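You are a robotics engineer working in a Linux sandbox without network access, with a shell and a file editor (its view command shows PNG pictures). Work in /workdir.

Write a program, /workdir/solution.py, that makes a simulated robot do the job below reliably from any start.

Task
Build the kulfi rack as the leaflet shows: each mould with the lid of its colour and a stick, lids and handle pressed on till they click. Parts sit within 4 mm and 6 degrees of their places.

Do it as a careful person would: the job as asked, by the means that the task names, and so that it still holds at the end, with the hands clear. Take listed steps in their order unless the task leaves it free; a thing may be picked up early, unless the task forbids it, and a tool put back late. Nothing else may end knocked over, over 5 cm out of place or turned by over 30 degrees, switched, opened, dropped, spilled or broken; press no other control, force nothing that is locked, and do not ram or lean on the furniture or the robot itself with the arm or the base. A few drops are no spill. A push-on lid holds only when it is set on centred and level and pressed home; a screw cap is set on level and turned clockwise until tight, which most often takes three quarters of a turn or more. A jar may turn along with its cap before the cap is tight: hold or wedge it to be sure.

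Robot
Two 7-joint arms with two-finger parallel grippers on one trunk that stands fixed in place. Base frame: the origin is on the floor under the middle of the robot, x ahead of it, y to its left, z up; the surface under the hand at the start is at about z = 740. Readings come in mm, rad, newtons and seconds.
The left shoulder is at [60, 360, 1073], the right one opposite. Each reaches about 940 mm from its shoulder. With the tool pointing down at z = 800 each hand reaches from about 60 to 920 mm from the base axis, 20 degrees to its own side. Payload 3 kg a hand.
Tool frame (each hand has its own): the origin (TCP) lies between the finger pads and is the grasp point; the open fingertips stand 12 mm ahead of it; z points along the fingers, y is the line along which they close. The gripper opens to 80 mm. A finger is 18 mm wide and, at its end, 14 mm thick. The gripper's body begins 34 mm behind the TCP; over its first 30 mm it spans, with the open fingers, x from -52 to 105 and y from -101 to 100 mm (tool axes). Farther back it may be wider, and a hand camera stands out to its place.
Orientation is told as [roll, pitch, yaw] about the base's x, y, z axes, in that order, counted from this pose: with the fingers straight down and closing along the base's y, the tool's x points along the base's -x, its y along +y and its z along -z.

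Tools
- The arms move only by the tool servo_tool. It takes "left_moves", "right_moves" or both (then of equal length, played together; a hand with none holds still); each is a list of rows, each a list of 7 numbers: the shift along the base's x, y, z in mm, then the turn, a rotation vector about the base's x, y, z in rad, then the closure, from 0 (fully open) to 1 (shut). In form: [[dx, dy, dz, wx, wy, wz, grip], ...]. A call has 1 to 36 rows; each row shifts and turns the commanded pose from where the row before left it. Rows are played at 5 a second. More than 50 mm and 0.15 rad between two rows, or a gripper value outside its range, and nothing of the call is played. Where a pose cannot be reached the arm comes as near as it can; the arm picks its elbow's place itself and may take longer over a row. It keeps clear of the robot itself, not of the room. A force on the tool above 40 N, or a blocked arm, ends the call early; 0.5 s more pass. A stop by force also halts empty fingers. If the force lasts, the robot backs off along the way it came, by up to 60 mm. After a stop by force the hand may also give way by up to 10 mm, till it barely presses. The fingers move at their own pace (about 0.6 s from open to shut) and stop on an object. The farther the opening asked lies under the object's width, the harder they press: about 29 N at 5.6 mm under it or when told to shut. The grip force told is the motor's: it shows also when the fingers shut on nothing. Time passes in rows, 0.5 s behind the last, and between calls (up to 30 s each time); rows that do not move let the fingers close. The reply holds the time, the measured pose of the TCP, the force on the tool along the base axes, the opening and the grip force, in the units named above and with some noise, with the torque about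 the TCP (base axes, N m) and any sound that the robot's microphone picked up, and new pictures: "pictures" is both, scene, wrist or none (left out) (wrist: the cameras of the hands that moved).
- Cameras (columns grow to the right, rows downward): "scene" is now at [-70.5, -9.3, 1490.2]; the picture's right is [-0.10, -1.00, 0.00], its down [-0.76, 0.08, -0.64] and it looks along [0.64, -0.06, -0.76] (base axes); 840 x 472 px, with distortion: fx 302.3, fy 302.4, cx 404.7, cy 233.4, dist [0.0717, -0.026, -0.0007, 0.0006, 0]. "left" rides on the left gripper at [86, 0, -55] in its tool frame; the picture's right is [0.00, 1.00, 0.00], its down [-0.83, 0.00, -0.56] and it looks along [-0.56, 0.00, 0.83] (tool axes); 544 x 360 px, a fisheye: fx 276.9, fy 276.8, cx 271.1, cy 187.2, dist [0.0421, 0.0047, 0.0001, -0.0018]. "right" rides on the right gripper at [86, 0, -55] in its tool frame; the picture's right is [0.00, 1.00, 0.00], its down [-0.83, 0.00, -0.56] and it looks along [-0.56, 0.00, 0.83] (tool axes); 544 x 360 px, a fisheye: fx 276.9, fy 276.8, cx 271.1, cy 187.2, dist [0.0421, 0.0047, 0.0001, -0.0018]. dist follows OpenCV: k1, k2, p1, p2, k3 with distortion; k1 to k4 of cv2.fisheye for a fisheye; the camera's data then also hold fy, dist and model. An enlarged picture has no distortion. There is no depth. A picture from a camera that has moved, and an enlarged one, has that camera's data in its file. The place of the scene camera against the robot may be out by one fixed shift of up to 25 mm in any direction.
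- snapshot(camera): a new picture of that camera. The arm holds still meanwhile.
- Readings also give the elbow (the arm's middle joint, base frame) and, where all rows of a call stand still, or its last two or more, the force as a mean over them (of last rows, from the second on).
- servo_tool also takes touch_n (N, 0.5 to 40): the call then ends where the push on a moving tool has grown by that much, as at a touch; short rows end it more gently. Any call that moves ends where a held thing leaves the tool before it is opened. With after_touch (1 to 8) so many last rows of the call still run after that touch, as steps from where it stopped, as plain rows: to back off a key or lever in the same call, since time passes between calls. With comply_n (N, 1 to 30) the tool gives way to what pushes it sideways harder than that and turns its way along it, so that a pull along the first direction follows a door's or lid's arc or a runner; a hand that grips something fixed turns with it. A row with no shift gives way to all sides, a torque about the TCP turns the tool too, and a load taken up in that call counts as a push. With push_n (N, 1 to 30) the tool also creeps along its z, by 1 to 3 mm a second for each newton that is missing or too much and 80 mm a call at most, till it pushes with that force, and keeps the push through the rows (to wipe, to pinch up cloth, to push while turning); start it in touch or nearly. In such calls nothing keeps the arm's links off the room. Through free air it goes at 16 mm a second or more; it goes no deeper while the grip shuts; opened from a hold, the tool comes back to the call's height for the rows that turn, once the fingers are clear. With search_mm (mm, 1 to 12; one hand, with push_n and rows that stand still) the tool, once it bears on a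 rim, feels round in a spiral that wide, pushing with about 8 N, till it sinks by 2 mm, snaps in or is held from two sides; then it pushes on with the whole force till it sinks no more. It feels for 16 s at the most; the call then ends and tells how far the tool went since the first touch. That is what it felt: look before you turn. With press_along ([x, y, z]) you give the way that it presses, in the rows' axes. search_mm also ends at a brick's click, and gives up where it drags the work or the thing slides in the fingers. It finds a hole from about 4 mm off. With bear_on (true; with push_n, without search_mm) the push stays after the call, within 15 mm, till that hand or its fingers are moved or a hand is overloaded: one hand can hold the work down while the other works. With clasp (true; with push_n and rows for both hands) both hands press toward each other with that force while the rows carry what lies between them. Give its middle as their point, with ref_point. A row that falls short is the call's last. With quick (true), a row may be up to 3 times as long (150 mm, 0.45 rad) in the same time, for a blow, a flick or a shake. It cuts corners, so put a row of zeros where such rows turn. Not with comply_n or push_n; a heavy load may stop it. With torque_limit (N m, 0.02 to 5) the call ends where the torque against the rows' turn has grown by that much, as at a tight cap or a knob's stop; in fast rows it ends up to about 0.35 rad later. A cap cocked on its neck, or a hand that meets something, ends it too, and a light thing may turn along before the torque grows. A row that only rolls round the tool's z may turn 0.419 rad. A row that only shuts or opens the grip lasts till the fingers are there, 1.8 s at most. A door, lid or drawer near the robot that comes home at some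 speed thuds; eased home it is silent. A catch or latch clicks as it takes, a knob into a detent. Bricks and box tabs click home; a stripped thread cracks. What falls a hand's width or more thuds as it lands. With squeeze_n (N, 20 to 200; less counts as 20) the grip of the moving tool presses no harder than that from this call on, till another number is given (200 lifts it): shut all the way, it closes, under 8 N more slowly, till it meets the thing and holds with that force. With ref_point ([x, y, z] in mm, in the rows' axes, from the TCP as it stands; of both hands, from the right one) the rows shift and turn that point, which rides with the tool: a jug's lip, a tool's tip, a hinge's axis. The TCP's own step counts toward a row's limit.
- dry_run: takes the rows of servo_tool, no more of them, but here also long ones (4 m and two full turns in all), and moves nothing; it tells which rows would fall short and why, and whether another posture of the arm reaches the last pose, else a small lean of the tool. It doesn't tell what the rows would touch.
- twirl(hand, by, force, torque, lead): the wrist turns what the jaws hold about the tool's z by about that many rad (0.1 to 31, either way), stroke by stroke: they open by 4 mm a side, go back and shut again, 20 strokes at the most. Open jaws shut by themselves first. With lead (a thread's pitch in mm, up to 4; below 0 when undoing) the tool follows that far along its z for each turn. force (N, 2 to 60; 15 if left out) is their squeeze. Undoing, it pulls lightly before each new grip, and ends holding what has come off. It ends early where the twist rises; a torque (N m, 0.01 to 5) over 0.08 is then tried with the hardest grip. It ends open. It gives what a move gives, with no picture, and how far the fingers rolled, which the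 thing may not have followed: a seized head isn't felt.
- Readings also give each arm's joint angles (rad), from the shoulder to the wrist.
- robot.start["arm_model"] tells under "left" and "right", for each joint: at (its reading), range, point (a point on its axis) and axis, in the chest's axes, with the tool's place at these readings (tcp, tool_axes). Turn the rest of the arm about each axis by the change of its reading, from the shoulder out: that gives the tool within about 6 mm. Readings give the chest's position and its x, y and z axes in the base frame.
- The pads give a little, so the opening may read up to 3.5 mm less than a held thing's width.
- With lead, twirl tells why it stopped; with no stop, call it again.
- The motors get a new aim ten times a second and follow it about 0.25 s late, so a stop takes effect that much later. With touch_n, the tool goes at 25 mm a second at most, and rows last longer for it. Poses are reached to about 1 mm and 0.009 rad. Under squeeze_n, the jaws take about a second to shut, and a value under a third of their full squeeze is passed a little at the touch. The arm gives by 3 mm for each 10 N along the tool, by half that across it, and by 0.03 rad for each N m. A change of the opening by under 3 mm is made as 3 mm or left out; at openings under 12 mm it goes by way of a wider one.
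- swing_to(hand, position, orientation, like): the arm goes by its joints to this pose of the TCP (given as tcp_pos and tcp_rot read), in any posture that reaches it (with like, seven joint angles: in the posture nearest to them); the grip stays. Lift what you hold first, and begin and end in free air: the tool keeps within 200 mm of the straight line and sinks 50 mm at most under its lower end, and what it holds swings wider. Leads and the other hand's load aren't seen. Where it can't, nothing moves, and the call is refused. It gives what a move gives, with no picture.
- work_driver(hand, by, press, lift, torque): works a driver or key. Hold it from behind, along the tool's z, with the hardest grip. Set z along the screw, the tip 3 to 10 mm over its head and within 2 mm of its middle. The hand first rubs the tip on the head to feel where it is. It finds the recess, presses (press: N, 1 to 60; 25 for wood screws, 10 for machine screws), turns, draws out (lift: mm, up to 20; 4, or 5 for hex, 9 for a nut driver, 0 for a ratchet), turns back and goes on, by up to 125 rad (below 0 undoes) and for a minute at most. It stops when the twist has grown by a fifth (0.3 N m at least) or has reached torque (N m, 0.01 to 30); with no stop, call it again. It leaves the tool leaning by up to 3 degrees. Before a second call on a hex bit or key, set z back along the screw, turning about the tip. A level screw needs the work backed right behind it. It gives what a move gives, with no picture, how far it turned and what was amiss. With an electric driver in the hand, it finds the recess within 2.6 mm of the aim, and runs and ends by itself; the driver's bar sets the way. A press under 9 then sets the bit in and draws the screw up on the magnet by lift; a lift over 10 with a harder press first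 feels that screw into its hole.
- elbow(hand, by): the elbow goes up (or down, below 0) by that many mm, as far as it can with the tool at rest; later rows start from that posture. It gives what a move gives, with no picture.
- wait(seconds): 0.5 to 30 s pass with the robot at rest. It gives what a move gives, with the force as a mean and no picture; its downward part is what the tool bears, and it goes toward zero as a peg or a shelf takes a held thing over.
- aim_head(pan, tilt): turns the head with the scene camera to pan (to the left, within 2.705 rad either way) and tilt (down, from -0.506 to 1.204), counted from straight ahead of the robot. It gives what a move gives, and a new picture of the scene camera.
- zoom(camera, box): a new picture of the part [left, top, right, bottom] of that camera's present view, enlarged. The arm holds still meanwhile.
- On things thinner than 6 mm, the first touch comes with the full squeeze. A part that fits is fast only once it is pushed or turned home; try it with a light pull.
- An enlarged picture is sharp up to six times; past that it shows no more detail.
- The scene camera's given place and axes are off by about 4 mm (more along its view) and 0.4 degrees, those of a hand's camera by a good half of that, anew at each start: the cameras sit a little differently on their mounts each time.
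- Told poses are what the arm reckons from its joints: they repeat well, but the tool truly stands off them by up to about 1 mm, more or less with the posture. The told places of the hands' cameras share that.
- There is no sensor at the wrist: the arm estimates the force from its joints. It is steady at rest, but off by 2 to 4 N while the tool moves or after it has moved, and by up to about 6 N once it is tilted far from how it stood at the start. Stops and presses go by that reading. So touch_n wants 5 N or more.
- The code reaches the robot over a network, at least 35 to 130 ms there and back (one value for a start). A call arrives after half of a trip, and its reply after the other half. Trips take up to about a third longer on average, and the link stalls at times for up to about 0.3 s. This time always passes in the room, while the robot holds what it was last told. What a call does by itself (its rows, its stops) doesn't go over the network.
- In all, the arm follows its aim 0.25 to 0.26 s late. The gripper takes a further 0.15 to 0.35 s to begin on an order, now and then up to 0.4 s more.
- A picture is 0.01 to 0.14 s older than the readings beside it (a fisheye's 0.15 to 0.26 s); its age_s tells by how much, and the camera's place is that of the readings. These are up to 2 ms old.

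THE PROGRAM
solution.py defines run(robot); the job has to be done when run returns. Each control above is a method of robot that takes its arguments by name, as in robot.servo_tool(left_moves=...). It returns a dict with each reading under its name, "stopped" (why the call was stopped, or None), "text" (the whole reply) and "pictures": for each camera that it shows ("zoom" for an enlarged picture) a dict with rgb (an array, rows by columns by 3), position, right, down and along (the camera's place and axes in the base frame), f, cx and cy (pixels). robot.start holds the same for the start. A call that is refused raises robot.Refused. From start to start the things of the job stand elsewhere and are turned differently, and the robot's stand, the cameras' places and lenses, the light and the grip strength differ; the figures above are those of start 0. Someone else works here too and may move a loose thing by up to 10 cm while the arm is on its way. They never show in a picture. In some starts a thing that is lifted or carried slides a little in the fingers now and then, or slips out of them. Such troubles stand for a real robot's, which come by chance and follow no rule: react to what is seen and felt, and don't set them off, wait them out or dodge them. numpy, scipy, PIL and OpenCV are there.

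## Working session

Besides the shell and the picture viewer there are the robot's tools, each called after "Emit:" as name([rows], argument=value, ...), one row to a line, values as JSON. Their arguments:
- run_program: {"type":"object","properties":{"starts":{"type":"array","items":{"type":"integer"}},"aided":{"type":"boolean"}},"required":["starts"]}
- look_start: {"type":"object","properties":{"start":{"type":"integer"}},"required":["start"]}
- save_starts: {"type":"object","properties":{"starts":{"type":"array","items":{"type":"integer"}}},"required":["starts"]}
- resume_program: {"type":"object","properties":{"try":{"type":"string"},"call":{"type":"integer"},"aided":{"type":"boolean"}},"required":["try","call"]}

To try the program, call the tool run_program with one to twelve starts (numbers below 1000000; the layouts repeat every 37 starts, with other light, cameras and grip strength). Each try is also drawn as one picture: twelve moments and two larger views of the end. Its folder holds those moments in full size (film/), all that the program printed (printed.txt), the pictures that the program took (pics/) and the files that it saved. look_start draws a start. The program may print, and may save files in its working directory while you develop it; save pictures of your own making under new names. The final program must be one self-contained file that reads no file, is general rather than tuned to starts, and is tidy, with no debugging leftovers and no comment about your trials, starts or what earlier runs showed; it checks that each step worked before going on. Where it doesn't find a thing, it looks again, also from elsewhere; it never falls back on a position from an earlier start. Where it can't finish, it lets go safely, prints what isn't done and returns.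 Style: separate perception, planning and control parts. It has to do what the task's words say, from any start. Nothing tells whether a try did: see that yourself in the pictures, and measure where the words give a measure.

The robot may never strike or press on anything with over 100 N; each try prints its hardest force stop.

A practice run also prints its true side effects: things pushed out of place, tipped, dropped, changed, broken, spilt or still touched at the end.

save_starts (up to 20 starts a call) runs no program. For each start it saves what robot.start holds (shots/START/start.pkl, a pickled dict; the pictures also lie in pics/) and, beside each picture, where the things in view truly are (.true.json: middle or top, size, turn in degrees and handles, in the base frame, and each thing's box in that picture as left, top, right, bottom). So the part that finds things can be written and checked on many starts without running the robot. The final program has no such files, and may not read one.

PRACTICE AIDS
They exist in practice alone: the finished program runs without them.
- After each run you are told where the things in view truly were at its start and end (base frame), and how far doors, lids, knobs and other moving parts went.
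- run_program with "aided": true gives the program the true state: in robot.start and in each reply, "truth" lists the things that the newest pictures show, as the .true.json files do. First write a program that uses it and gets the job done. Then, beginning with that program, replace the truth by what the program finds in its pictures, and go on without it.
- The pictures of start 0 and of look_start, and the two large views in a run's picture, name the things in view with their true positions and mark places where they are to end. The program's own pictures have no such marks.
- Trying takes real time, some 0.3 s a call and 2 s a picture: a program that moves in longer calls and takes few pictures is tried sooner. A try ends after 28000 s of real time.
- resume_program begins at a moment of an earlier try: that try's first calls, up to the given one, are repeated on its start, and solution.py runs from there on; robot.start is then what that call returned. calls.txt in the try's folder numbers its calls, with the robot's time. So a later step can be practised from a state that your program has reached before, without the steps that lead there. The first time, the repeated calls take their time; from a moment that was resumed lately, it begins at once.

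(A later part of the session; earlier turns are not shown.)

```bash
cd /workdir && sed -n 366,386p src/a_geometry.py; cat src/c_find.py src/f_watch.py
```

```text
        return points[np.argsort(np.linalg.norm(points - centre, axis=1))]


# The hand as boxes in the tool frame, each given by two corners.
HAND_BODY = np.array([
    [(-22, -102, -104), (22, 102, -35)], [(-32, -50, -104), (32, 50, -60)],
    [(-53, -18, -86), (-20, 18, -44)], [(20, -18, -90), (111, 18, -46)],
    [(-30, -88, -145), (30, 88, -104)], [(-48, -48, -290), (48, 48, -104)]], float)


def finger_boxes(gap):
    inner = gap / 2
    one = np.array([[(-9, inner, -8), (9, inner + 15, 12)],
                    [(-10, inner + 1, -36), (10, inner + 26, -8)]])
    other = one.copy()
    other[:, :, 1] = -one[:, ::-1, 1]
    return np.vstack([one, other])


def box_distance(boxes, points):
    """Distance of each point from the nearest box; below zero inside."""
# ======================================================================================
# Perception: finding a part anywhere in a picture
# ======================================================================================

@dataclass(eq=False)
class Stance:
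    """A way for a part to rest, and the colours that it then shows.

    Each probe is (points of the part, colour, whether they should have it); no colour means the
    part's own. The part looks the same again after the given turn about the vertical. With no
    turn it is round, and its points are given with x toward the camera.
    """
    rest: np.ndarray
    probes: list
    turn: float = 0.0

    def at(self, height):
        """The same stance on something of this height."""
        return replace(self, rest=raised(self.rest, height))


def resting(shape, turn=(0, 0, 0)):
    """The pose of a shape that is turned so and rests on the table over the origin."""
    thing = Thing("", shape, make_pose(turn=turn))
    balls = thing.balls()
    lowest = (balls[:, 2] - balls[:, 3]).min() if any(turn) else 0
    return shifted(thing.pose, (*-thing.middle[:2], TABLE - lowest))


def on_leaflet(xs, heights):
    return np.array([(x, h * np.sin(LEAFLET_LEAN), h * np.cos(LEAFLET_LEAN))
                     for x in xs for h in heights])


def handle_tipped(angle):
    return Stance(resting(HANDLE, (angle * DEG, 0, 0)), [
        (spread((-36, -12, 12, 36), [0], [BAR_HEIGHT]), "red", True),
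        (np.vstack([spread(PIN_PLACES, [0], (7, 15)), [(0, 0, BAR_HEIGHT)]]), "red", True),
        (spread((-60, 60), [0], [BAR_HEIGHT]), "red", False)], 2 * np.pi if angle else np.pi)


ON_TABLE = upright(0, 0, TABLE)
ON_SIDE = (0, np.pi / 2, 0)

DECK_FLAT = Stance(ON_TABLE, [
    (spread((-108, 0, 108), (-17, 17), [5]), "pale", True),
    (spread(MOULD_PLACES.values(), (-6, 6), [4]), "pale", False),
    (spread((-130, -54, 54, 130), (-19, 19), [5]), "pale", True),
    (np.vstack([spread((-100, 0, 100), (-38, 38), [3]), spread((-148, 148), (-15, 15), [3])]),
     "pale", False)], np.pi)
BASE_FLAT = Stance(ON_TABLE, [
    (spread((-100, 0, 100), (-30, 30), [10]), "pale", True),
    (spread((-128, -81, -27, 27, 81, 128), (-28, 0, 28), [10]), "pale", True),
    (spread((-100, -35, 35, 100), (-53, 53), [8]), "pale", False),
    (spread((-150, 150), (-25, 25), [8]), "pale", False)], np.pi)
HOLDER_FULL = Stance(ON_TABLE, [
    *[(stand + spread([0], [0], (22, 29, 36)), "black", True) for stand in POST_STANDS],
    (spread((-58, -12, 0, 12, 58), (-12, 12), [37]), "black", False)], 2 * np.pi)
LEAFLET_STANDING = Stance(ON_TABLE, [
    (on_leaflet((-195, -10, 195), [8]), "pale", True),
    (spread((-190, -120, -40, 40, 120, 190), [-14], [0]), "pale", False),
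    (on_leaflet((-200, 200), (25, 60, 100, 150, 220)), "pale", True),
    (np.vstack([on_leaflet((-224, 224), [4]), spread((-224, 224), [-8], [0])]), "pale", False)],
    2 * np.pi)
POST_STANDING = Stance(ON_TABLE, [
    (spread([6], (-4, 4), (22, 30, 38)), "black", True),
    (spread([0], (-17, 17), (22, 38)), "black", False)])
POST_LYING = Stance(resting(POST, ON_SIDE), [
    (spread([-3], (-3, 3), (21, 32, 43)), "black", True),
    (spread([0], (-17, 17), (21, 32, 43)), "black", False)], 2 * np.pi)
MOULD_STANDING = Stance(ON_TABLE, [
    (circle(11, 85, 9)[0], "", True),
    (np.array([(19, 0, 70), (16.5, 9.5, 70), (16.5, -9.5, 70)]), "", True),
    (spread([16], (-5, 0, 5), (25, 42)), "", False),
    (np.vstack([spread((-8, 4), (-29, 29), [85]), [(-30, 0, 85)]]), "", False)])
MOULD_LYING = Stance(resting(MOULD, (0, np.pi / 2 - np.arctan(6.7 / 85), 0)), [
    (np.vstack([spread([-19], [0], (61, 69)), spread([-15], (-12, 12), (61, 69))]), "", True),
    (np.vstack([spread([-15], (-6, 0, 6), (8, 22, 36, 50)), [(-20, 0, 80)]]), "pale", True),
    (spread([0], (-31, 31), (20, 65)), "", False)], 2 * np.pi)
LID_FLAT = Stance(ON_TABLE, [
    (circle(17, 12, 9)[0], "", True),
    (np.vstack([spread((-8, 8), (-31, 31), [6]), [(31, 0, 0), (-31, 0, 12)]]), "", False)])
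LID_OVERTURNED = Stance(resting(LID, (np.pi, 0, 0)), [
    (circle(17, 0, 9)[0], "", True),
    (np.vstack([spread((-8, 8), (-31, 31), [6]), [(33, 0, 12), (-31, 0, 0)]]), "", False)])
LID_ON_EDGE = Stance(resting(LID, ON_SIDE), [
    (np.vstack([spread([-12], (-17, 17), [6]), spread([-22], (-7, 7), [6])]), "", True),
    (np.vstack([spread([0], (-33, 33), [6]), spread([0], [0], (-26, 38))]), "", False)], 2 * np.pi)
STICK_LYING = Stance(resting(STICK, ON_SIDE), [
    (spread([0], [0], (8, 62, 117)), "straw", True),
    (spread([0], [0], np.linspace(5, 120, 12)), "straw", True),
    (spread([0], [0], (-16, -9, 134, 141)), "straw", False)], np.pi)
HANDLE_STANDING, HANDLE_LYING = handle_tipped(0), handle_tipped(90)

# The stances in which each shape is looked for; the first is the one that it has at the start.
STANCES = {
    BASE: [BASE_FLAT], HOLDER: [HOLDER_FULL], LEAFLET: [LEAFLET_STANDING], TRAY: [],
    DECK: [DECK_FLAT.at(DECK_STAND[2]), DECK_FLAT],
    POST: [POST_STANDING.at(8), POST_LYING],
    MOULD: [MOULD_STANDING, MOULD_LYING],
    LID: [LID_FLAT, LID_OVERTURNED, LID_ON_EDGE],
    STICK: [STICK_LYING],
    HANDLE: [HANDLE_STANDING.at(HANDLE_STAND[2]), HANDLE_STANDING.at(40), HANDLE_LYING,
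             HANDLE_LYING.at(14), *[handle_tipped(angle).at(4) for angle in (20, 40, 60, 75)]]}


def span_of(thing):
    """How far a thing reaches out sideways from its middle."""
    return np.linalg.norm((thing.points - thing.middle)[:, :2], axis=1).max()


def colour_score(view, stance, colour, x, y, yaw):
    """For each place and turn, how well the colours there match the stance's probes."""
    score, live = np.ones(len(x)), np.arange(len(x))
    for points, paint, wanted in stance.probes:
        cos, sin = np.cos(yaw[live, None]), np.sin(yaw[live, None])
        px, py, pz = carry(stance.rest, points).T
        world = np.stack(np.broadcast_arrays(x[live, None] + cos * px - sin * py,
                                             y[live, None] + sin * px + cos * py, pz), -1)
        pixels = np.rint(view.project(world)).astype(int)
        shown = view.shows(pixels, 0)
        pixels[~shown] = 0
        share = view.paint(paint or colour)[pixels[..., 1], pixels[..., 0]]
        score[live] *= np.where(shown, share if wanted else 1 - share, 0.4 * (not wanted)).mean(1)
        live = live[score[live] > 0.15]
    return np.where(score > 0.15, score, 0)


def spot(view, thing, stance, centre, radius):
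    """Yields the likeliest poses of a thing near the centre, judged by colour alone."""
    span = span_of(replace(thing, pose=stance.rest))
    step = 3.5 if span < 100 else 6.0
    x, y = np.mgrid[-radius:radius:step, -radius:radius:step].reshape(2, -1)
    x, y = np.array([x, y])[:, np.hypot(x, y) < radius] + np.array(centre)[:2, None]
    if stance.turn:
        yaws = np.arange(0, stance.turn, 1.2 * step / span)
        scores = np.array([colour_score(view, stance, thing.colour, x, y, np.full(len(x), yaw))
                           for yaw in yaws])
    else:
        yaws = np.arctan2(view.eye[1] - y, view.eye[0] - x)
        scores = colour_score(view, stance, thing.colour, x, y, yaws)[None]
    turns, places = np.nonzero(scores)
    scores = scores[turns, places]
    x, y, yaws = x[places], y[places], yaws[turns if stance.turn else places]
    while scores.any():
        best = scores.argmax()
        yield scores[best], upright(x[best], y[best], 0, yaws[best]) @ stance.rest
        same = np.hypot(x - x[best], y - y[best]) < 20
        scores[same & (abs(wrap(yaws - yaws[best])) < np.pi / 2)] = 0


def resting_freedom(thing, reach, height=0.3):
    """Freedom of a thing that rests on something: it may lie off sideways and be turned."""
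    spins = thing.shape.round and abs(thing.pose[2, 2]) > 0.98
    turn = 0 if spins else min(reach / span_of(thing), 0.3)
    return Freedom(make_pose(thing.middle), (reach, reach, height * (height > 2), 0, 0, turn),
                   (2 * reach, 2 * reach, height, 0.002, 0.002, 2 * turn + 1e-3))


def standing_freedom(thing, reach, focus=None):
    """The same for a known thing: a stick may lean, and a long part counts most at the focus."""
    if thing.shape is STICK and abs(thing.pose[2, 2]) > 0.9:
        return Freedom(make_pose(thing.middle - 45 * UP), (reach / 2, reach / 2, 0, 0.06, 0.06, 0),
                       (reach / 2.5, reach / 2.5, 0.3, 0.04, 0.04, 1e-3))
    if focus is not None and not thing.shape.round:
        return Freedom(make_pose(focus), (reach, reach, 0, 0, 0, 0.02),
                       (2 * reach, 2 * reach, 0.3, 0.002, 0.002, 0.03))
    return resting_freedom(thing, reach)


def seated_freedom(thing):
    """Freedom of a thing that was just set down, and may stand high or lean."""
    freedom = standing_freedom(thing, 4)
    return replace(freedom, ranges=(4, 4, 4, *freedom.ranges[3:]),
                   sigmas=(4, 4, 2, 0.03, 0.03, freedom.sigmas[5]))


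def held_freedom(tool, slide):
    """Freedom of a thing between the fingers: it may slide and swivel along the pads."""
    return Freedom(tool, np.array((4, 0, 7, 0, 0.12, 0)) * slide,
                   (1.5 * slide ** 2, 0.8, 1.5 * slide ** 2, 0.01 * slide, 0.05 * slide ** 2, 0.01))


def ray_freedom(thing, view):
    """Freedom of a thing whose distance from the camera is told by its size alone."""
    frame = shifted(view.pose, thing.middle - view.eye)
    return Freedom(frame, (4, 4, 35, 0, 0, 0), (20, 20, 60, 0.007, 0.007, 0.02))


def loose_freedom(thing, view):
    """Freedom of a thing that one view has shown, and that may lean or lie on something."""
    ray = unit(view.eye - thing.middle)
    across = unit(np.cross(thing.pose[:3, 2 if thing.shape.round else 0], ray))
    frame = make_pose(thing.middle)
    frame[:3, :3] = np.c_[across, np.cross(ray, across), ray]
    dip = min(16 / thing.shape.radius, 0.4)
    return Freedom(frame, (0, 0, 20, dip, 0.25 * (not thing.shape.round), 0),
                   (8, 8, 25, 0.4, 0.05 if thing.shape.round else 0.4, 0.2))


def hidden_share(view, thing, others):
    """How much of a thing's upper side lies behind other things or outside the view."""
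    top = thing.points[thing.points[:, 2] >= np.median(thing.points[:, 2]) - 0.1][::3]
    rays = view.rays_from(top)
    hidden = [other.contains(rays).any(1) for other in [*others, *view.fingers]]
    return np.any([~view.shows(view.project(top)), *hidden], axis=0).mean()


def is_taken(thing, others):
    """Whether another thing is known to be at this thing's place."""
    return any(np.linalg.norm(other.middle - thing.middle) < 14 for other in others
               if other.shape is thing.shape or other.colour == thing.colour != "")


def find(view, thing, stance, centre, radius, others=(), height=0.3):
    """Where the view may show the thing near the centre, the best fit first."""
    fits = []
    for colours, pose in itertools.islice(spot(view, thing, stance, centre, radius), 25):
        there = replace(thing, pose=pose)
        if len(fits) == 6 or any(fit.quality > 0.9 * colours ** 0.5 for fit in fits):
            break
        if hidden_share(view, there, others) < 0.6 and not is_taken(there, others):
            freedom = resting_freedom(there, 10, height)
            fit = measure([view], there, freedom, others, tries=1 + (stance.turn > 0))
            fits.append(Fit(fit.pose, fit.quality * colours ** 0.5))
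    return best_of(fits)


def best_of(fits):
    return sorted(fits, key=lambda fit: -fit.quality)


def guess(view, thing, stances, centre, radius, others):
    """Where the view may show a missing thing: near its last pose, or in any stance."""
    fits = [measure([view], thing, standing_freedom(thing, reach), others)
            for reach in (12, 110)[:1 + (not thing.shape.round)]]
    fits = [fit for fit in fits if not is_taken(replace(thing, pose=fit.pose), others)]
    for stance in stances:
        fits += find(view, thing, stance, centre, radius, others)
    return best_of(fits)


def confirm(views, thing, others):
    """Fits a guess from the first view to all views: as it was if that holds, else freely."""
    rested = measure(views, thing, standing_freedom(thing, 4), others, tries=1)
    loose = measure(views, thing, loose_freedom(thing, views[0]), others)
    return loose if loose.quality > rested.quality + 0.06 else rested


def find_wall(view, leaflet):
    """The pale wall behind the leaflet, which stands where the table ends."""
    depths = np.arange(160, 300, 2)
    points = carry(leaflet, spread(np.arange(260, 331, 10), depths, [0]))
    pixels = np.rint(view.project(points)).astype(int)
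    shown = view.shows(pixels, 0)
    pixels[~shown] = 0
    pale = np.where(shown, view.paint("pale")[pixels[:, 1], pixels[:, 0]], 1)
    depth = depths[np.argmax(pale.reshape(-1, len(depths)).mean(0) > 0.5)]
    return leaflet @ make_pose((0, depth - 4, 0), (np.pi / 2, 0, 0))


# ======================================================================================
# Keeping track of the things
# ======================================================================================

SURE = 0.52         # the least quality of a fit that ends a first search
FOUND = 0.35        # the least quality that counts as seeing a thing where it should be
LIKELY = 0.2        # the least quality that is worth a closer look


class Observer:
    """Keeps the world up to date by taking the cameras to the things."""

    def __init__(self, robot, crew):
        self.robot, self.crew, self.world = robot, crew, crew.world
        self.head = Head(robot)
        self.searches = Counter()

    def blockers(self, thing):
        """What may hide some of this thing."""
        arm = self.crew.arm
        standing = self.world.blockers(thing, arm.part, *self.world.riders(thing))
        return standing + [arm.carried] * (arm.part not in (None, thing))

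    # ------------------------------------------------------------ the first overview

    def survey(self):
        self.crew.clear_view()
        if not any(self.sketch(self.head.turn(by)) for by in (0, 0.35, -0.35)):
            raise Setback("the deck, the base or the leaflet is not to be seen")
        self.world.mark_out()
        deck, = self.world.all_of(DECK)
        for side in nearest_first(deck.middle)[::-1]:
            self.calibrate(side, deck)
        self.review([thing for thing in self.world.things if thing.is_loose and thing is not deck])

    def sketch(self, whole):
        """Fills the world from the scene camera; tells whether it shows the main things."""
        world, deck = self.world, Thing("deck", DECK, ON_TABLE)
        world.things.clear()
        fits = find(whole, deck, STANCES[DECK][0], (550, 50), 600, height=25)
        if not fits:
            return False
        deck.pose = facing_away(fits[0].pose)
        views = self.table_views(deck.pose)
        fit = measure(views[1:2], deck, ray_freedom(deck, views[1]))
        error = TABLE + DECK_STAND[2] - fit.pose[2, 3]
        self.head.shift += error * UP
        whole, *views = [self.head.view(view.picture) for view in (whole, *views)]
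        tray = upright(*fit.pose[:2, 3], TABLE, yaw_of(fit.pose))
        world.add("tray", TRAY, tray)
        world.add("deck", DECK, tray @ make_pose(DECK_STAND))
        world.add("handle", HANDLE, tray @ make_pose(HANDLE_STAND))

        base = world.add("base", BASE, tray @ make_pose((0, 160, 0)))
        self.discover(base, views[1:2], 200)
        base.pose = facing_away(base.pose)
        leaflet = world.add("leaflet", LEAFLET, base.pose @ make_pose((-50, 130, 0)))
        self.discover(leaflet, [whole], 220)
        world.add("prop", LEAFLET_PROP, leaflet.pose)
        world.wall = find_wall(views[2], leaflet.pose)

        holder = world.add("holder", HOLDER, base.pose)
        for name, shape, stands in (("post", POST, POST_STANDS), ("stick", STICK, STICK_STANDS)):
            for stand in stands:
                world.add(name, shape, holder.pose @ make_pose(stand), carrier=holder)
        self.discover(holder, views, 560)
        for (name, shape), colour in itertools.product((("mould", MOULD), ("lid", LID)),
                                                       MOULD_PLACES):
            self.discover(world.add(f"{colour} {name}", shape, base.pose, colour), views, 600)
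        return fit.quality > FOUND and not base.lost and not leaflet.lost

    def table_views(self, tray):
        """Enlarged pictures of the table left of, behind and right of the tray."""
        return [self.head.look(carry(tray, spread(along, (-130, 480), (-10, 120))))
                for along in ((-520, -40), (-260, 260), (40, 520))]

    def discover(self, thing, views, radius):
        """Looks for a thing, standing as it does at the start, within a radius of its pose."""
        whole, others = self.world.assembly(thing), self.blockers(thing)
        fits = best_of(fit for view in views for fit in find(
            view, whole, STANCES[thing.shape][0], thing.pose[:3, 3], radius, others))
        if fits and fits[0].quality > LIKELY:
            self.world.move(thing, fits[0].pose)
        else:
            thing.lost_at = thing.middle

    def calibrate(self, side, deck):
        """Looks at the deck from several sides, to learn how a hand's camera sits.

        This also tells how far off the scene camera has seen everything.
        """
        arm, eyes, sightings = self.crew.take(side), [], []
        while len(sightings) < 4 and self.look_out(deck.middle, eyes, side):
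            view = arm.look(deck.points, 20)
            eyes.append(view.eye)
            guess = replace(deck, pose=sightings[-1][1]) if sightings else deck
            reach = 8 if sightings else 28
            freedom = Freedom(guess.pose, (reach, reach, 6 * bool(sightings), 0, 0, 0.02),
                              (40, 40, 8, 0.01, 0.02, 0.1))
            fit = measure([view], guess, freedom, self.blockers(deck))
            if fit.quality > 0.5:
                sightings.append((view, fit.pose))
        if len(sightings) > 1:
            arm.correction, pose = calibrate(sightings, deck.pose[2, 3])
            shift = pose[:3, 3] - deck.pose[:3, 3]
            self.head.shift += shift
            self.world.shift(shift)
            deck.pose = pose

    # ------------------------------------------------------------ looking closely

    def look_out(self, point, eyes=(), side=None):
        """Takes a hand to where its camera sees a point, from another side than these eyes."""
        arm = self.crew.arm
        if side or arm.part:
            sides = {side or arm.side: 0}
        else:
            sides = {other: 5 * (other != arm.side) for other in SIDES}
        blockers = [thing for thing in self.world.blockers(arm.part)
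                    if np.linalg.norm(thing.middle - point) > 15]
        lookouts = plan_lookouts(point, sides, self.crew.obstacles(), blockers, eyes, FULL_OPENING,
                                 arm.load)
        for lookout in itertools.islice(lookouts, 12):
            arm = self.crew.take(lookout.side)
            if self.crew.can_travel(lookout.tool):
                arm.withdraw()
                arm.opening = arm.opening if arm.part else FULL_OPENING
                self.crew.travel(lookout.tool)
                return True
        return False

    def in_sight(self, thing):
        view = self.crew.arm.outlook()
        return (np.linalg.norm(thing.middle - view.eye) < 380
                and view.shows(view.project(thing.points), 12).all()
                and hidden_share(view, thing, self.blockers(thing)) < 0.15)

    def sight(self, thing, reach, view=None, focus=None):
        """Measures a thing that should be within reach of its pose, or notes that it is missing."""
        whole = self.world.assembly(thing)
        view = view or self.crew.arm.look(whole.points, reach + 2)
        fit = measure([view], whole, standing_freedom(whole, reach, focus), self.blockers(thing))
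        if fit.quality < FOUND:
            thing.miss()
            raise Setback(f"the {thing.name} is not where it was")
        self.world.move(thing, fit.pose)

    def review(self, things):
        """Measures these things one by one, always the nearest next."""
        things = [thing for thing in things if not thing.lost]
        while things:
            tool = self.crew.arm.pose[:3, 3]
            things.sort(key=lambda it: (not self.in_sight(it), np.linalg.norm(it.middle - tool)))
            thing = things.pop(0)
            if self.in_sight(thing) or self.look_out(thing.middle):
                with contextlib.suppress(Setback):
                    self.sight(thing, 13)

    def measure_ahead(self, bearer, spot):
        """Measures a bearer that will hardly show past the part that it is to bear."""
        if self.look_out(spot, side=self.crew.arm.side):
            self.sight(bearer, 6)

    def measure_hold(self, views):
        """Measures how the held part sits between the fingers."""
        arm, others = self.crew.arm, self.blockers(self.crew.arm.part)
        fit, wider = [measure(views, replace(arm.part, pose=arm.pose @ hold),
                              held_freedom(arm.pose, slide), others, tries=5)
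                      for hold, slide in ((arm.hold, 1), (arm.first_hold, 3))]
        if wider.support > 1.45 * fit.support:
            fit = wider
        if fit.quality < FOUND:
            raise Setback(f"the {arm.part.name} does not show between the fingers")
        arm.hold = np.linalg.inv(arm.pose) @ fit.pose

    def look_at_hold(self):
        """Measures the hold by as much of the held part as the camera shows."""
        arm = self.crew.arm
        points, view = arm.carried.points, arm.outlook()
        near = np.linalg.norm(points - arm.pose[:3, 3], axis=1) < 50
        self.measure_hold([arm.look(points[near | view.shows(view.project(points), 20)])])

    def line_up(self, bearers, spots):
        """Measures the held part and the things that are to bear it in the same pictures."""
        arm, views = self.crew.arm, []
        for bearer, spot in zip(bearers, spots):
            held, below = arm.carried.points, bearer.points
            views.append(arm.look(np.vstack([
                held[np.linalg.norm((held - spot)[:, :2], axis=1) < 60],
                below[np.linalg.norm(below - spot, axis=1) < 45]])))
        self.measure_hold(views)
        for bearer, spot, view in zip(bearers, spots, views):
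            if view.shows(view.project(spot)):
                self.sight(bearer, 8, view, spot)

    def check_rack(self):
        """Makes sure that the rack has not been moved, by the part of it that shows best."""
        view, parts = self.crew.arm.outlook(), self.world.riders(*self.world.all_of(BASE))
        hidden = [hidden_share(view, part, self.blockers(part)) for part in parts]
        if min(hidden) < 0.3:
            self.sight(parts[np.argmin(hidden)], 8)

    def sees_in_place(self, thing):
        """Whether the hand's camera shows a thing at its pose."""
        view = self.crew.arm.look(thing.points)
        fit = measure([view], thing, seated_freedom(thing), self.blockers(thing))
        return fit.quality > FOUND and thing.is_at(fit.pose)

    # ------------------------------------------------------------ searching

    def find_missing(self):
        """Searches for the missing things, and then checks what they may have knocked against."""
        while missing := [thing for thing in self.world.things
                          if thing.lost_at is not None and self.searches[thing] < 2]:
            thing = min(missing, key=lambda it: it.carrier is not None)
            self.searches[thing] += 1
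            places, last_try = [thing.middle, thing.lost_at], self.searches[thing] == 2
            if self.locate(thing, FOUND if last_try or thing.shape is HOLDER else SURE):
                del self.searches[thing]
                if np.linalg.norm(thing.middle - places[0]) > 10:
                    self.review(self.world.loose_near([*places, thing.middle], thing,
                                                      self.crew.arm.part))
            elif last_try:
                for rider in self.world.riders(thing):
                    rider.carrier = None

    def locate(self, thing, enough):
        """Searches for a thing till two views from different sides agree on it well enough."""
        call(self.robot, "wait", seconds=2)
        whole = self.world.assembly(thing)
        for view, centre, radius in self.search_views(thing.lost_at):
            others = self.blockers(thing)
            for fit in guess(view, whole, STANCES[thing.shape], centre, radius, others)[:2]:
                if fit.quality > LIKELY:
                    fit = self.inspect(thing, fit)
                if fit.quality > enough and not is_taken(replace(thing, pose=fit.pose), others):
                    if not thing.is_at(fit.pose):
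                        thing.carrier = None
                    self.world.move(thing, fit.pose)
                    return True
        return False

    def search_views(self, place):
        """Yields views with the circle to search in each: at the place first, then everywhere."""
        eyes, place = [], np.r_[place[:2], TABLE + 20]
        while len(eyes) < 3 and self.look_out(place, eyes):
            view = self.crew.arm.look()
            eyes.append(view.eye)
            yield view, place, 150 + 40 * len(eyes)
        if not self.crew.arm.part:
            self.crew.park()
            for view in self.table_views(self.world.all_of(TRAY)[0].pose):
                yield view, place, 700
        for centre in self.world.grid(place, 170):
            if self.look_out(centre):
                yield self.crew.arm.look(), centre, 190

    def inspect(self, thing, fit):
        """Checks a guess by close views from two sides."""
        whole, views = replace(self.world.assembly(thing), pose=fit.pose), []
        while len(views) < 2 and self.look_out(whole.middle, [view.eye for view in views]):
            views.append(self.crew.arm.look(whole.points, 25))
            if len(views) == 1:
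                fit = measure(views, whole, standing_freedom(whole, 16), self.blockers(thing))
                whole = replace(whole, pose=fit.pose)
                if fit.quality < LIKELY:
                    return fit
        return confirm(views, whole, self.blockers(thing)) if views else Fit(fit.pose)
```

```bash
cd /workdir && cat src/g_handle.py src/h_job.py
```

```text
# ======================================================================================
# Handling parts
# ======================================================================================

@contextlib.contextmanager
def trying(name):
    """Tells of a setback and goes on, unless the held part is gone."""
    try:
        yield
    except Slip:
        raise
    except Setback as why:
        print(f"{name}: {why}")


class Handler:
    """Takes parts, carries them and sets them down, and checks each move by sight and by touch."""

    def __init__(self, crew, observer):
        self.crew, self.observer, self.world = crew, observer, crew.world

    # ------------------------------------------------------------ taking

    def pick(self, plan):
        """Measures a thing from close by, takes it as planned and lifts it clear."""
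        arm, thing, grip = self.crew.take(plan.side), plan.thing, plan.grip
        arm.opening = max(grip.opening, 50)
        self.crew.travel(way_in(thing, plan.pick)[1])
        self.observer.sight(thing, 8 if thing.carrier else 13)
        spun = replace(KINDS[thing.shape], spins=plan.pick.spin[None])
        reach = next(plan_picks(arm.side, spun, grip, thing.pose, self.crew.obstacles(thing)), None)
        if reach is None:
            raise Setback(f"the fingers have no room at the {thing.name}")
        try:
            self.reach_in(thing, grip, reach)
            arm.grasp(thing, grip, reach.spin)
        except Setback:
            thing.miss()
            raise
        way = reach.way if reach.way[2] > 0.9 else UP
        arm.way_out = way, shifted(reach.tool, (48 if way is UP else SWEEP) * way)
        arm.withdraw()

    def reach_in(self, thing, grip, reach):
        """Brings the open fingers round a thing; round a thin one, they feel for the table."""
        arm, entry = self.crew.arm, way_in(thing, reach)[0]
        arm.opening = grip.opening
        arm.go_to(entry)
        arm.way_out = reach.way, entry
        if arm.close_in(reach.tool, touch=10, step=5, way=reach.way):
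            arm.move(shifted(arm.pose, 0.7 * reach.way), step=5)
        elif plane_gaps(reach.tool, grip.opening)[0] < 1:
            arm.feel_for_table(reach.tool)
        else:
            arm.go_to(reach.tool, within=0.8)
        if (arm.ahead_of(reach.tool, reach.way) > 3
                and grip.bite(np.linalg.inv(thing.pose @ reach.spin) @ arm.pose) < 1):
            raise Setback(f"the fingers met something on the way to the {thing.name}")

    def hand_over(self):
        """Passes a lid that is held from its underside to the other hand."""
        giver, taker, lid = self.crew.arm, self.crew.other, self.crew.arm.part
        self.crew.rise()
        self.observer.look_at_hold()
        for give, take, grip in at_most(30, plan_handovers(giver.side, taker.side, giver.hold)):
            entry = take @ make_pose((0, 0, -SWEEP))
            if self.crew.can_travel(give) and taker.reaches([entry, take]):
                break
        else:
            raise Setback("the hands can't meet")
        self.crew.travel(give)
        giver.go_to(give)
        rest, lid.pose = upright(*lid.pose[:2, 3], TABLE), giver.carried.pose
        try:
            taker.opening = grip.opening
            taker.go_to(entry)
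            taker.way_out = -take[:3, 2], entry
            taker.close_in(take, touch=10, step=5, way=-take[:3, 2])
            taker.go_to(take)
            taker.grasp(lid, grip, np.eye(4))
            giver.let_go(rest)
            giver.way_out, taker.way_out = (-give[:3, 2], give @ make_pose((0, 0, -SWEEP))), None
        finally:
            lid.pose, self.crew.arm = rest, giver if taker.part else taker
            self.crew.take(self.crew.other.side)

    # ------------------------------------------------------------ raking

    def rake(self, thing):
        """Gives a thing a push with the held stick and looks where it went; tells if it could."""
        arm = self.crew.arm
        for stroke, *_ in at_most(6, Raking(self.world, thing, arm.part, arm.side,
                                            arm.hold).series()):
            start = stroke.tool(arm.hold)
            if self.crew.can_travel(raised(start, RAKE_HOVER), start, shifted(start, stroke.shift)):
                break
        else:
            return False
        self.crew.travel(raised(start, RAKE_HOVER))
        self.observer.look_at_hold()
        start = stroke.tool(arm.hold)
        arm.go_to(raised(start, RAKE_HOVER))
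        arm.way_out = UP, arm.aim
        try:
            arm.close_in(raised(start, 4), touch=7, step=5)
            arm.feel_for_table(start)
            if arm.ahead_of(start) > 6:
                raise Setback(f"the stick met something on the way to the {thing.name}")
            arm.close_in(shifted(arm.aim, stroke.shift), touch=7, step=3, way=-stroke.way)
            thing.pose = stroke.after.pose
            arm.move(shifted(arm.aim, -4 * stroke.way), step=5)
        finally:
            thing.miss()
        self.observer.find_missing()
        return True

    # ------------------------------------------------------------ setting down

    def placing(self, goal, hover, spin=None):
        """A reach that brings the held part to a goal, with this spin or the best."""
        arm, kind = self.crew.arm, KINDS[self.crew.arm.part.shape]
        spun = kind if spin is None else replace(kind, spins=spin[None])
        for reach in at_most(8, plan_placings(arm.side, spun, arm.grip, arm.hold, arm.aim, goal,
                                              self.crew.obstacles())):
            if spin is not None or self.crew.can_travel(raised(reach.tool, hover), reach.tool):
                return reach
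        raise Setback(f"the {arm.part.name} can't be set there as it is held")

    def put_in(self, seat):
        """Sets the held part in its seat, lets go and checks that it stays there."""
        arm, thing = self.crew.arm, self.crew.arm.part
        for _ in range(3):
            with trying(seat.name):
                arm.withdraw()
                self.observer.find_missing()
                reach = self.hover_over(seat)
                self.insert(seat.kind, reach.tool)
                break
        else:
            raise Setback(f"the {thing.name} is not in")
        self.release(reach, seat.pose())
        if thing.lost or not thing.is_at(seat.pose()):
            raise Setback(f"the {thing.name} did not stay in its seat")
        seat.part, thing.carrier = thing, seat.bearers[0].carrier or seat.bearers[0]

    def hover_over(self, seat):
        """Holds the part over its seat and measures both; gives the reach that joins them."""
        if not seat.ready:
            raise Setback("what is to bear it is out of place")
        reach = self.placing(seat.pose(), seat.kind.hover)
        self.crew.travel(raised(reach.tool, seat.kind.hover))
        if seat.kind is HANDLES:
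            self.observer.look_at_hold()
            self.observer.check_rack()
        else:
            self.observer.line_up(seat.bearers, seat.spots())
        return self.placing(seat.pose(), seat.kind.hover, reach.spin)

    def insert(self, kind, goal):
        """Lowers the held part into its seat, feeling for it if need be, and presses it home."""
        arm = self.crew.arm
        arm.go_to(raised(goal, kind.depth + 6), within=0.5)
        arm.way_out, arm.snapped = (UP, raised(goal, kind.hover)), False
        if kind.depth < 25 or not arm.close_in(raised(goal, 8), touch=9, step=5):
            arm.close_in(raised(goal, -4), touch=9, step=2)
        if arm.ahead_of(goal) > kind.slack and not (kind.snaps and arm.snapped):
            arm.feel_for_hole(12)
        if arm.ahead_of(goal) > kind.slack + 0.5 and not (kind.snaps and arm.snapped):
            raise Setback(f"the {arm.part.name} does not go in")
        for force in (20, 27, 33) if kind.snaps else ():
            if not arm.snapped:
                arm.close_in(raised(goal, -4 - 0.35 * force), touch=force, step=1.5)
                arm.move(raised(arm.pose, 0.5), step=5)
        if kind.snaps and not arm.snapped:
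            raise Setback(f"the {arm.part.name} does not click")
        arm.move(raised(arm.pose, 0.5), step=5)

    def release(self, reach, pose):
        """Lets the held part go at this pose, draws back and looks where it is."""
        arm, thing = self.crew.arm, self.crew.arm.part
        arm.let_go(pose)
        entry, lookout = way_in(thing, replace(reach, tool=arm.aim))
        arm.way_out = reach.way, entry
        arm.withdraw()
        arm.move(lookout, step=20)
        if not self.observer.sees_in_place(thing):
            thing.miss()
            self.observer.find_missing()

    def put_down(self, pose):
        """Sets the held part down outside the rack."""
        arm, hover = self.crew.arm, KINDS[self.crew.arm.part.shape].hover
        reach = self.placing(pose, hover)
        self.crew.travel(raised(reach.tool, hover))
        self.observer.look_at_hold()
        reach = self.placing(pose, hover, reach.spin)
        arm.go_to(raised(reach.tool, 40))
        arm.way_out = UP, arm.aim
        if not arm.close_in(raised(reach.tool, 6), touch=9, step=5):
            arm.close_in(raised(reach.tool, -4), touch=7, step=2)
        if arm.ahead_of(reach.tool) > 14:
            raise Setback(f"something is in the way of the {arm.part.name}")
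        arm.move(raised(arm.pose, 0.5), step=5)
        self.release(reach, pose)

    def free_hand(self):
        """Draws the working hand back, and puts what it holds where it was or on a free place."""
        arm, thing = self.crew.arm, self.crew.arm.part
        with contextlib.suppress(Setback):
            arm.withdraw()
        if arm.part:
            free = rest_poses(self.world, thing, thing.pose, self.crew.obstacles())
            for pose in [thing.pose, *free[:6]]:
                with contextlib.suppress(Setback):
                    if arm.part:
                        self.put_down(pose)
        if arm.part:
            self.put_back()

    def put_back(self):
        """Lowers the held part where it was taken, by touch alone."""
        arm, thing = self.crew.arm, self.crew.arm.part
        with contextlib.suppress(Setback):
            taken_at = thing.pose @ np.linalg.inv(arm.first_hold)
            self.crew.travel(raised(taken_at, KINDS[thing.shape].hover))
        if arm.part:
            with contextlib.suppress(Slip):
                arm.close_in(ON_TABLE, touch=8, step=5)
                arm.let_go(arm.carried.pose)
                thing.miss()
        self.crew.rise()


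# ======================================================================================
# The job
# ======================================================================================

EASY = 60       # the highest cost of a transfer that is taken without looking for a better way
STROKES = 10    # the most that are made with a rake before it is put back


@dataclass(eq=False)
class Seat:
    """A place for a part, with the things that fit it and the one that was put there.

    It lies on its supports (things or other seats), that far off their middle and at that height.
    """
    name: str
    kind: Kind
    choices: list
    supports: list
    height: float
    offset: tuple = (0, 0)
    part: Thing = None
    patience: int = 10

    @property
    def bearers(self):
        return [it.part if isinstance(it, Seat) else it for it in self.supports]

    @property
    def ready(self):
        """Whether the bearers are known to be in place."""
        return all(it and not it.lost and (it.carrier or it.shape not in KINDS)
                   for it in self.bearers)

    def spots(self):
        """Where each bearer meets the part."""
        spots = [it.middle + facing_away(it.pose)[:3, :2] @ self.offset for it in self.bearers]
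        return [np.r_[spot[:2], TABLE + self.height + self.kind.depth] for spot in spots]

    def pose(self):
        spots = self.spots()
        dx, dy, _ = spots[1] - spots[0] if len(spots) > 1 else self.bearers[0].pose[:3, 0]
        return upright(*np.mean(spots, 0)[:2], TABLE + self.height, np.arctan2(dy, dx))


def leaflet_steps(world):
    """The seats of each step of the leaflet."""
    posts = [Seat(f"{side} post", POSTS, world.all_of(POST), world.all_of(BASE), 10, (x, 0))
             for side, x in zip(SIDES, PIN_PLACES)]
    deck = Seat("deck", DECKS, world.all_of(DECK), posts, 58)
    moulds, lids, sticks = [], [], []
    for colour, x in MOULD_PLACES.items():
        moulds += [Seat(f"{colour} mould", MOULDS, world.all_of(MOULD, colour), [deck], 10, (x, 0))]
        lids += [Seat(f"{colour} lid", LIDS, world.all_of(LID, colour), moulds[-1:], 87.5)]
        sticks += [Seat(f"{colour} stick", STICKS, world.all_of(STICK), lids[-1:], 15)]
    handle = Seat("handle", HANDLES, world.all_of(HANDLE), [deck], 63)
    return [posts, [deck], moulds, lids, sticks, [handle]]


def holder_seat(stick):
    """The place in the holder where this stick stands."""
    holder = stick.carrier
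    offset = (stick.middle - holder.middle) @ facing_away(holder.pose)[:3, :2]
    return Seat("holder", replace(STICKS, depth=35, hover=70), [stick], [holder], 8, offset)


class Builder:
    """Takes the parts to their seats, step by step, and tries again what did not work."""

    def __init__(self, robot):
        self.world = World()
        self.crew = Crew(robot, self.world)
        self.observer = Observer(robot, self.crew)
        self.handler = Handler(self.crew, self.observer)
        self.steps, self.failures = [], Counter()

    @property
    def seats(self):
        return list(itertools.chain(*self.steps))

    def build(self):
        self.observer.survey()
        self.steps = leaflet_steps(self.world)
        while seats := self.due_seats():
            seats = [seat for seat in seats if seat.patience > 0 and seat.ready]
            if not seats:
                raise Setback("the next step can't be done")
            self.attempt(seats)

    def due_seats(self):
        """The empty seats of the first step that is not done, once all things are looked for."""
        with contextlib.suppress(Setback):
            self.observer.find_missing()
        for seat in self.seats:
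            if seat.part and not seat.part.carrier:
                seat.part = None
        empty = [[seat for seat in step if not seat.part] for step in self.steps]
        return next(filter(None, empty), [])

    def attempt(self, seats):
        """Tries to bring one part to one of these seats, or nearer to that."""
        seat, plan = seats[0], None
        try:
            if choice := self.choose(seats):
                seat, plan = choice
                self.transfer(seat, plan)
            else:
                thing, plan = self.choose_rake(seats)
                self.rake_out(thing, plan)
        except Setback as why:
            print(f"{seat.name}: {why}")
            if plan and not isinstance(why, Slip):
                self.failures[plan.thing, plan.side, plan.grip] += 1
            self.handler.free_hand()
        seat.patience -= 1

    def transfer(self, seat, plan):
        if seat.kind is HANDLES and not plan.aside:
            self.observer.measure_ahead(seat.bearers[0], seat.spots()[0])
        self.handler.pick(plan)
        if plan.place is None:
            self.handler.hand_over()
        if plan.aside:
            self.handler.put_down(plan.goal)
        else:
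            self.handler.put_in(seat)

    def rake_out(self, thing, plan):
        """Borrows a stick to draw a thing to where it can be taken."""
        rake = plan.thing
        home = next((seat for seat in self.seats if seat.part is rake), None) or holder_seat(rake)
        self.handler.pick(plan)
        for _ in range(STROKES):
            with trying(thing.name):
                self.observer.find_missing()
                if (thing.lost or not self.handler.rake(thing)
                        or is_free(thing, self.crew.obstacles(thing))):
                    break
        self.handler.put_in(home)

    def finish(self):
        """Takes the hands away and tells what is left to do."""
        with contextlib.suppress(Setback):
            self.handler.free_hand()
            self.crew.park()
        undone = [seat.name for seat in self.seats if not seat.part]
        if undone or not self.steps:
            print("Not done:", ", ".join(undone) or "the whole rack")
        else:
            print("The rack is built.")

    # ------------------------------------------------------------ choosing

    def spares(self, seat):
        """The things that could go to a seat."""
        seated = [other.part for other in self.seats]
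        return [thing for thing in seat.choices if thing not in seated and not thing.lost]

    def pickup(self, thing):
        return Pickup(thing, self.crew.obstacles(thing), self.failures)

    def transfers(self, seat, detours):
        """The transfers that serve a seat, the best first; with detours, also by way of a rest.

        An overturned lid is only taken, since the other hand has to go on with it.
        """
        plans = []
        for pickup in map(self.pickup, self.spares(seat)):
            if seat.kind is LIDS and lean_of(pickup.thing.pose) > 120 * DEG:
                plans += [pickup.takings()]
            else:
                plans += [pickup.transfers(seat.pose())]
                plans += [pickup.detours(self.world, seat.pose())] if detours else []
        return heapq.merge(*plans, key=by_cost)

    def choose(self, seats):
        """The first seat with an easy transfer; failing that, the first with any."""
        for detours, seat in itertools.product((False, True), seats):
            for plan in at_most(12, self.transfers(seat, detours)):
                if plan.cost > EASY and not detours:
                    break
                if self.can_do(plan):
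                    return seat, plan
        return None

    def choose_rake(self, seats):
        """A part that lies where no hand can take it, and how to take a stick that gets it out."""
        sticks = [stick for stick in self.world.all_of(STICK) if stick.carrier and not stick.lost]
        for thing in dict.fromkeys(itertools.chain(*map(self.spares, seats))):
            for side in nearest_first(thing.middle) * can_be_raked(thing):
                plans = heapq.merge(*[self.pickup(it).takings() for it in sticks], key=by_cost)
                plans = at_most(6, (plan for plan in plans if plan.side == side))
                for plan in at_most(1, filter(self.can_do, plans)):
                    if any(Raking(self.world, thing, plan.thing, side, plan.hold).series()):
                        return thing, plan
        self.crew.untwist()
        raise Setback("no part can be brought there")

    def can_do(self, plan):
        """Whether the arm reaches every pose of a transfer."""
        self.crew.take(plan.side)
        entry, lookout = way_in(plan.thing, plan.pick)
        onward = []
        if plan.place:
            above = raised(plan.place.tool, KINDS[plan.thing.shape].hover)
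            load = replace(plan.thing, pose=plan.hold)
            onward = [*self.crew.route(entry, above, load, plan.thing), plan.place.tool]
        reached = self.crew.can_travel(lookout, entry, plan.pick.tool, entry, *onward)
        self.failures[plan.thing, plan.side, plan.grip] += 0.5 * (not reached)
        return reached


def run(robot):
    builder = Builder(robot)
    try:
        builder.build()
    except Setback as why:
        print("Giving up:", why)
    finally:
        builder.finish()
```

```bash
cd /workdir && cat src/e_control.py
```

```text
# ======================================================================================
# Control
# ======================================================================================

ROWS_PER_CALL = 36
FULL_OPENING = 80.0
EASY_JOINTS = [0.0, -0.2, 0.0, 2.3, 0.0, 1.0, 0.0]


class Setback(Exception):
    """Something did not go as planned; the step can be tried again."""


class Slip(Setback):
    """The held part has left the fingers."""


def call(robot, control, **arguments):
    try:
        return getattr(robot, control)(**arguments)
    except robot.Refused as why:
        raise Setback(f"{control} was refused: {why}") from why


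def row_between(start, goal, closure):
    turn = Rotation.from_matrix(goal[:3, :3] @ start[:3, :3].T).as_rotvec()
    return [float(value) for value in (*(goal[:3, 3] - start[:3, 3]), *turn, closure)]


def zoom_box(view, points, margin, square):
    """The part of the view's picture that lies round these points."""
    size = np.array(view.rgb.shape[1::-1])
    pixels = np.clip(view.project(points), 0, size)
    pad = margin * view.scale(points)[:, None]
    low, high = (pixels - pad).min(0), (pixels + pad).max(0)
    half = np.clip((high - low).max() if square else high - low, 90, size) / 2
    centre = np.clip((low + high) / 2, half, size - half)
    return [int(round(value)) for value in (*(centre - half), *(centre + half))]


class Head:
    """The scene camera. The shift mends its told place."""

    def __init__(self, robot):
        self.robot, self.shift = robot, np.zeros(3)
        self.picture = robot.start["pictures"]["scene"]

    def view(self, picture):
        view = View(picture)
        view.pose = shifted(view.told, self.shift)
        return view

    def turn(self, by):
        pan, tilt = self.robot.start["head pan, tilt"]
        self.picture = call(self.robot, "aim_head", pan=pan + by, tilt=tilt)["pictures"]["scene"]
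        return self.view(self.picture)

    def look(self, points):
        box = zoom_box(self.view(self.picture), points, 0, square=False)
        return self.view(call(self.robot, "zoom", camera="scene", box=box)["pictures"]["zoom"])


class Arm:
    """One arm with its gripper and its camera.

    The aim is the commanded pose. The hold is the pose of the held part in the tool's frame; the
    first hold is what it was as the part was taken. Among the parts, the hand has a way out: a
    direction, and a pose up to which to follow it.
    """

    def __init__(self, robot, side):
        self.robot, self.side = robot, side
        self.part = self.grip = self.hold = self.first_hold = self.way_out = None
        self.read(robot.start)
        self.aim, self.opening, self.snapped = self.pose, FULL_OPENING, False
        self.picture = robot.start["pictures"][side]
        self.mount = np.linalg.inv(self.pose) @ View(self.picture).told
        self.correction = np.eye(4)

    @property
    def load(self):
        return self.part and replace(self.part, pose=self.hold)

    @property
    def carried(self):
        return self.part and replace(self.part, pose=self.pose @ self.hold)

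    @property
    def twisted(self):
        return abs(self.joints[2]) > 75 * DEG or abs(self.joints[4]) > 120 * DEG

    def read(self, reply):
        turn = Rotation.from_euler("xyz", reply[self.side + "_tcp_rot"]).as_rotvec()
        self.pose = make_pose(reply[self.side + "_tcp_pos"], turn) @ FINGERS_DOWN
        self.gap = reply[self.side + "_finger_gap"]
        self.joints = reply[self.side + "_joint angles"]

    def rows(self, poses):
        closure = 1 - self.opening / FULL_OPENING
        rows = [row_between(a, b, closure) for a, b in zip([self.aim, *poses], poses)]
        return {self.side + "_moves": rows}

    def legs(self, corners, length, turn, gently=False):
        return [pose for start, goal in zip([self.aim, *corners], corners)
                for pose in in_steps(self.side, start, goal, length, turn, gently)]

    def play(self, poses, **options):
        """Commands these poses one after the other; tells why it stopped early, if it did."""
        for first in range(0, len(poses), ROWS_PER_CALL):
            chunk = poses[first:first + ROWS_PER_CALL]
            reply = call(self.robot, "servo_tool", **self.rows(chunk), **options)
            self.read(reply)
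            stopped = reply["stopped"]
            self.aim = self.pose if stopped or "push_n" in options else chunk[-1]
            self.snapped |= any(line.startswith("heard") and "snap" in line
                                for line in reply["text"].splitlines())
            self.check_grip(stopped or "")
            if stopped:
                return stopped
        return None

    def check_grip(self, stopped):
        if self.part and (self.gap < 0.8 * self.grip.width - 1 or "left the tool" in stopped):
            self.part.lost_at = self.carried.middle
            name, self.part, self.opening = self.part.name, None, self.grip.opening
            raise Slip(f"the {name} slipped out of the fingers")

    def move(self, *corners, step):
        """Moves through free air; gives how far the arm then is from its aim."""
        stopped = self.play(self.legs(corners, step, step / 320, gently=True) + [corners[-1]])
        if stopped:
            raise Setback(f"the {self.side} arm was stopped: {stopped}")
        miss = np.linalg.norm(self.pose[:3, 3] - self.aim[:3, 3])
        self.aim, = between(self.side, self.aim, self.pose, [1.0 if miss > 1.5 else 0.3])
        return miss

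    def go_to(self, goal, within=1.0):
        """Moves straight to a pose and corrects what is left, sideways above all."""
        for _ in range(3):
            self.move(goal, step=20)
            miss = self.pose[:3, 3] - goal[:3, 3]
            if np.linalg.norm(miss * (1, 1, 0.4)) < within:
                return
        if np.linalg.norm(miss) > 3:
            raise Setback(f"the {self.side} arm falls short of its goal")

    def ahead_of(self, pose, way=UP):
        """How far the tool stands from a pose, counted along a way."""
        return (self.pose[:3, 3] - pose[:3, 3]) @ way

    def close_in(self, goal, touch, step, way=UP):
        """Goes against a way till it is level with the goal or bears with that force."""
        length = (self.aim[:3, 3] - goal[:3, 3]) @ way
        depths = np.linspace(0, length, int(max(length, 0) / step) + 2)[1:]
        return self.play([shifted(self.aim, -depth * way) for depth in depths], touch_n=touch)

    def feel_for_table(self, goal):
        """Goes down to a little under the goal or till it touches, and rises just clear."""
        self.close_in(raised(goal, -4), touch=6, step=1)
        self.move(raised(self.pose, 0.7), step=5)

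    def feel_for_hole(self, push):
        """Feels round in a spiral till the held part sinks."""
        self.play([self.aim] * 3, push_n=push, search_mm=4, press_along=[0, 0, -1])

    def withdraw(self):
        """Leaves by the way out."""
        if self.way_out:
            way, end = self.way_out
            self.move(shifted(self.aim, max(-self.ahead_of(end, way), 0) * way), step=13)
            self.way_out = None

    def set_fingers(self, opening):
        self.opening = opening
        self.play([self.aim] * 3)

    def grasp(self, thing, grip, spin):
        """Shuts the fingers on a thing, which draws it to the middle between them."""
        self.set_fingers(0)
        if abs(self.gap - grip.width) > min(4, grip.width / 2):
            gap = self.gap
            self.set_fingers(grip.opening)
            raise Setback(f"the fingers closed to {gap:.0f} mm, not on the {thing.name}")
        self.part, self.grip, self.hold = thing, grip, np.linalg.inv(self.pose) @ thing.pose
        self.hold[1, 3] -= min(carry(self.hold @ spin, grip.line), key=np.linalg.norm)[1]
        self.first_hold, thing.carrier = self.hold, None

    def let_go(self, pose):
        """Opens the fingers; the part is expected to come to rest at this pose."""
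        self.part.pose, self.part = pose, None
        self.set_fingers(self.grip.opening)

    def swing(self, position):
        """Swings to a place, fingers down, and into an easy posture."""
        self.read(call(self.robot, "swing_to", hand=self.side, position=position,
                       orientation=[0, 0, 0], like=EASY_JOINTS))
        self.aim = self.pose

    def reaches(self, corners):
        """Whether the arm can follow a way, as far as a dry run tells."""
        length = 80
        while len(poses := self.legs(corners, length, length / 250)) > ROWS_PER_CALL:
            length *= 1.2
        return "short" not in call(self.robot, "dry_run", **self.rows(poses))["text"]

    def view(self, picture):
        return View(picture, self.correction, [Fingers(self.pose, self.gap)])

    def outlook(self):
        """The camera as it stands now, with no new picture."""
        view = self.view(self.picture)
        view.pose = self.pose @ self.mount @ self.correction
        return view

    def look(self, points=None, margin=8):
        """An enlarged picture of these points, or the whole picture."""
        if points is None:
            return self.view(call(self.robot, "snapshot", camera=self.side)["pictures"][self.side])
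        box = zoom_box(self.outlook(), points, margin, square=True)
        return self.view(call(self.robot, "zoom", camera=self.side, box=box)["pictures"]["zoom"])


def parking(side):
    return make_pose((360, 460 * SIDES[side], 1400)) @ FINGERS_DOWN


class Crew:
    """Both arms. One works at a time, while the other waits out of its way."""

    def __init__(self, robot, world):
        self.world = world
        self.arms = {side: Arm(robot, side) for side in SIDES}
        self.arm = self.arms["left"]

    @property
    def other(self):
        return next(arm for arm in self.arms.values() if arm is not self.arm)

    def obstacles(self, thing=None):
        return Obstacles(self.world, thing, self.arm.part)

    def route(self, start, goal, load=None, thing=None):
        """The corners of a clear way for the working arm, with a thing as its load or without."""
        return plan_route(self.arm.side, start, goal, self.obstacles(thing),
                          max(self.arm.opening, self.arm.gap), load or self.arm.load)

    def travel(self, goal):
        """Takes the working hand to a pose; with no load, it arrives in an easy posture."""
        arm = self.arm
        arm.withdraw()
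        miss = arm.move(*self.route(arm.aim, goal), step=28 if arm.part else 42)
        if arm.twisted and not arm.part:
            self.untwist()
            miss = arm.move(*self.route(arm.aim, goal), step=42)
        if miss > 8:
            raise Setback(f"the {arm.side} arm falls short of its goal")

    def can_travel(self, goal, *beyond):
        return self.arm.reaches([*self.route(self.arm.aim, goal), *beyond])

    def rise(self):
        """Lifts the working hand above all things."""
        self.arm.withdraw()
        self.arm.move(raised(self.arm.aim, max(1130 - self.arm.aim[2, 3], 0)), step=42)

    def untwist(self):
        """Swings the working arm into an easy posture, in the free air before the robot."""
        arm, place = self.arm, [450, 220 * SIDES[self.arm.side], 1140]
        self.rise()
        arm.move(shifted(arm.aim, place - arm.aim[:3, 3]), step=42)
        with contextlib.suppress(Setback):
            arm.swing(place)

    def park(self):
        """Takes the working arm out of the way."""
        arm, goal = self.arm, parking(self.arm.side)
        if np.linalg.norm(arm.pose[:3, 3] - goal[:3, 3]) > 20:
            arm.withdraw()
            if arm.twisted or not self.can_travel(goal):
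                self.untwist()
            self.travel(goal)

    def clear_view(self):
        """Parks both arms, high over things that are not known yet."""
        for arm in self.arms.values():
            self.arm = arm
            self.rise()
            self.park()

    def take(self, side):
        """Makes the arm of this side the working one."""
        if side != self.arm.side:
            self.park()
            self.arm = self.arms[side]
        if self.arm.twisted and not self.arm.part:
            self.untwist()
        return self.arm
```

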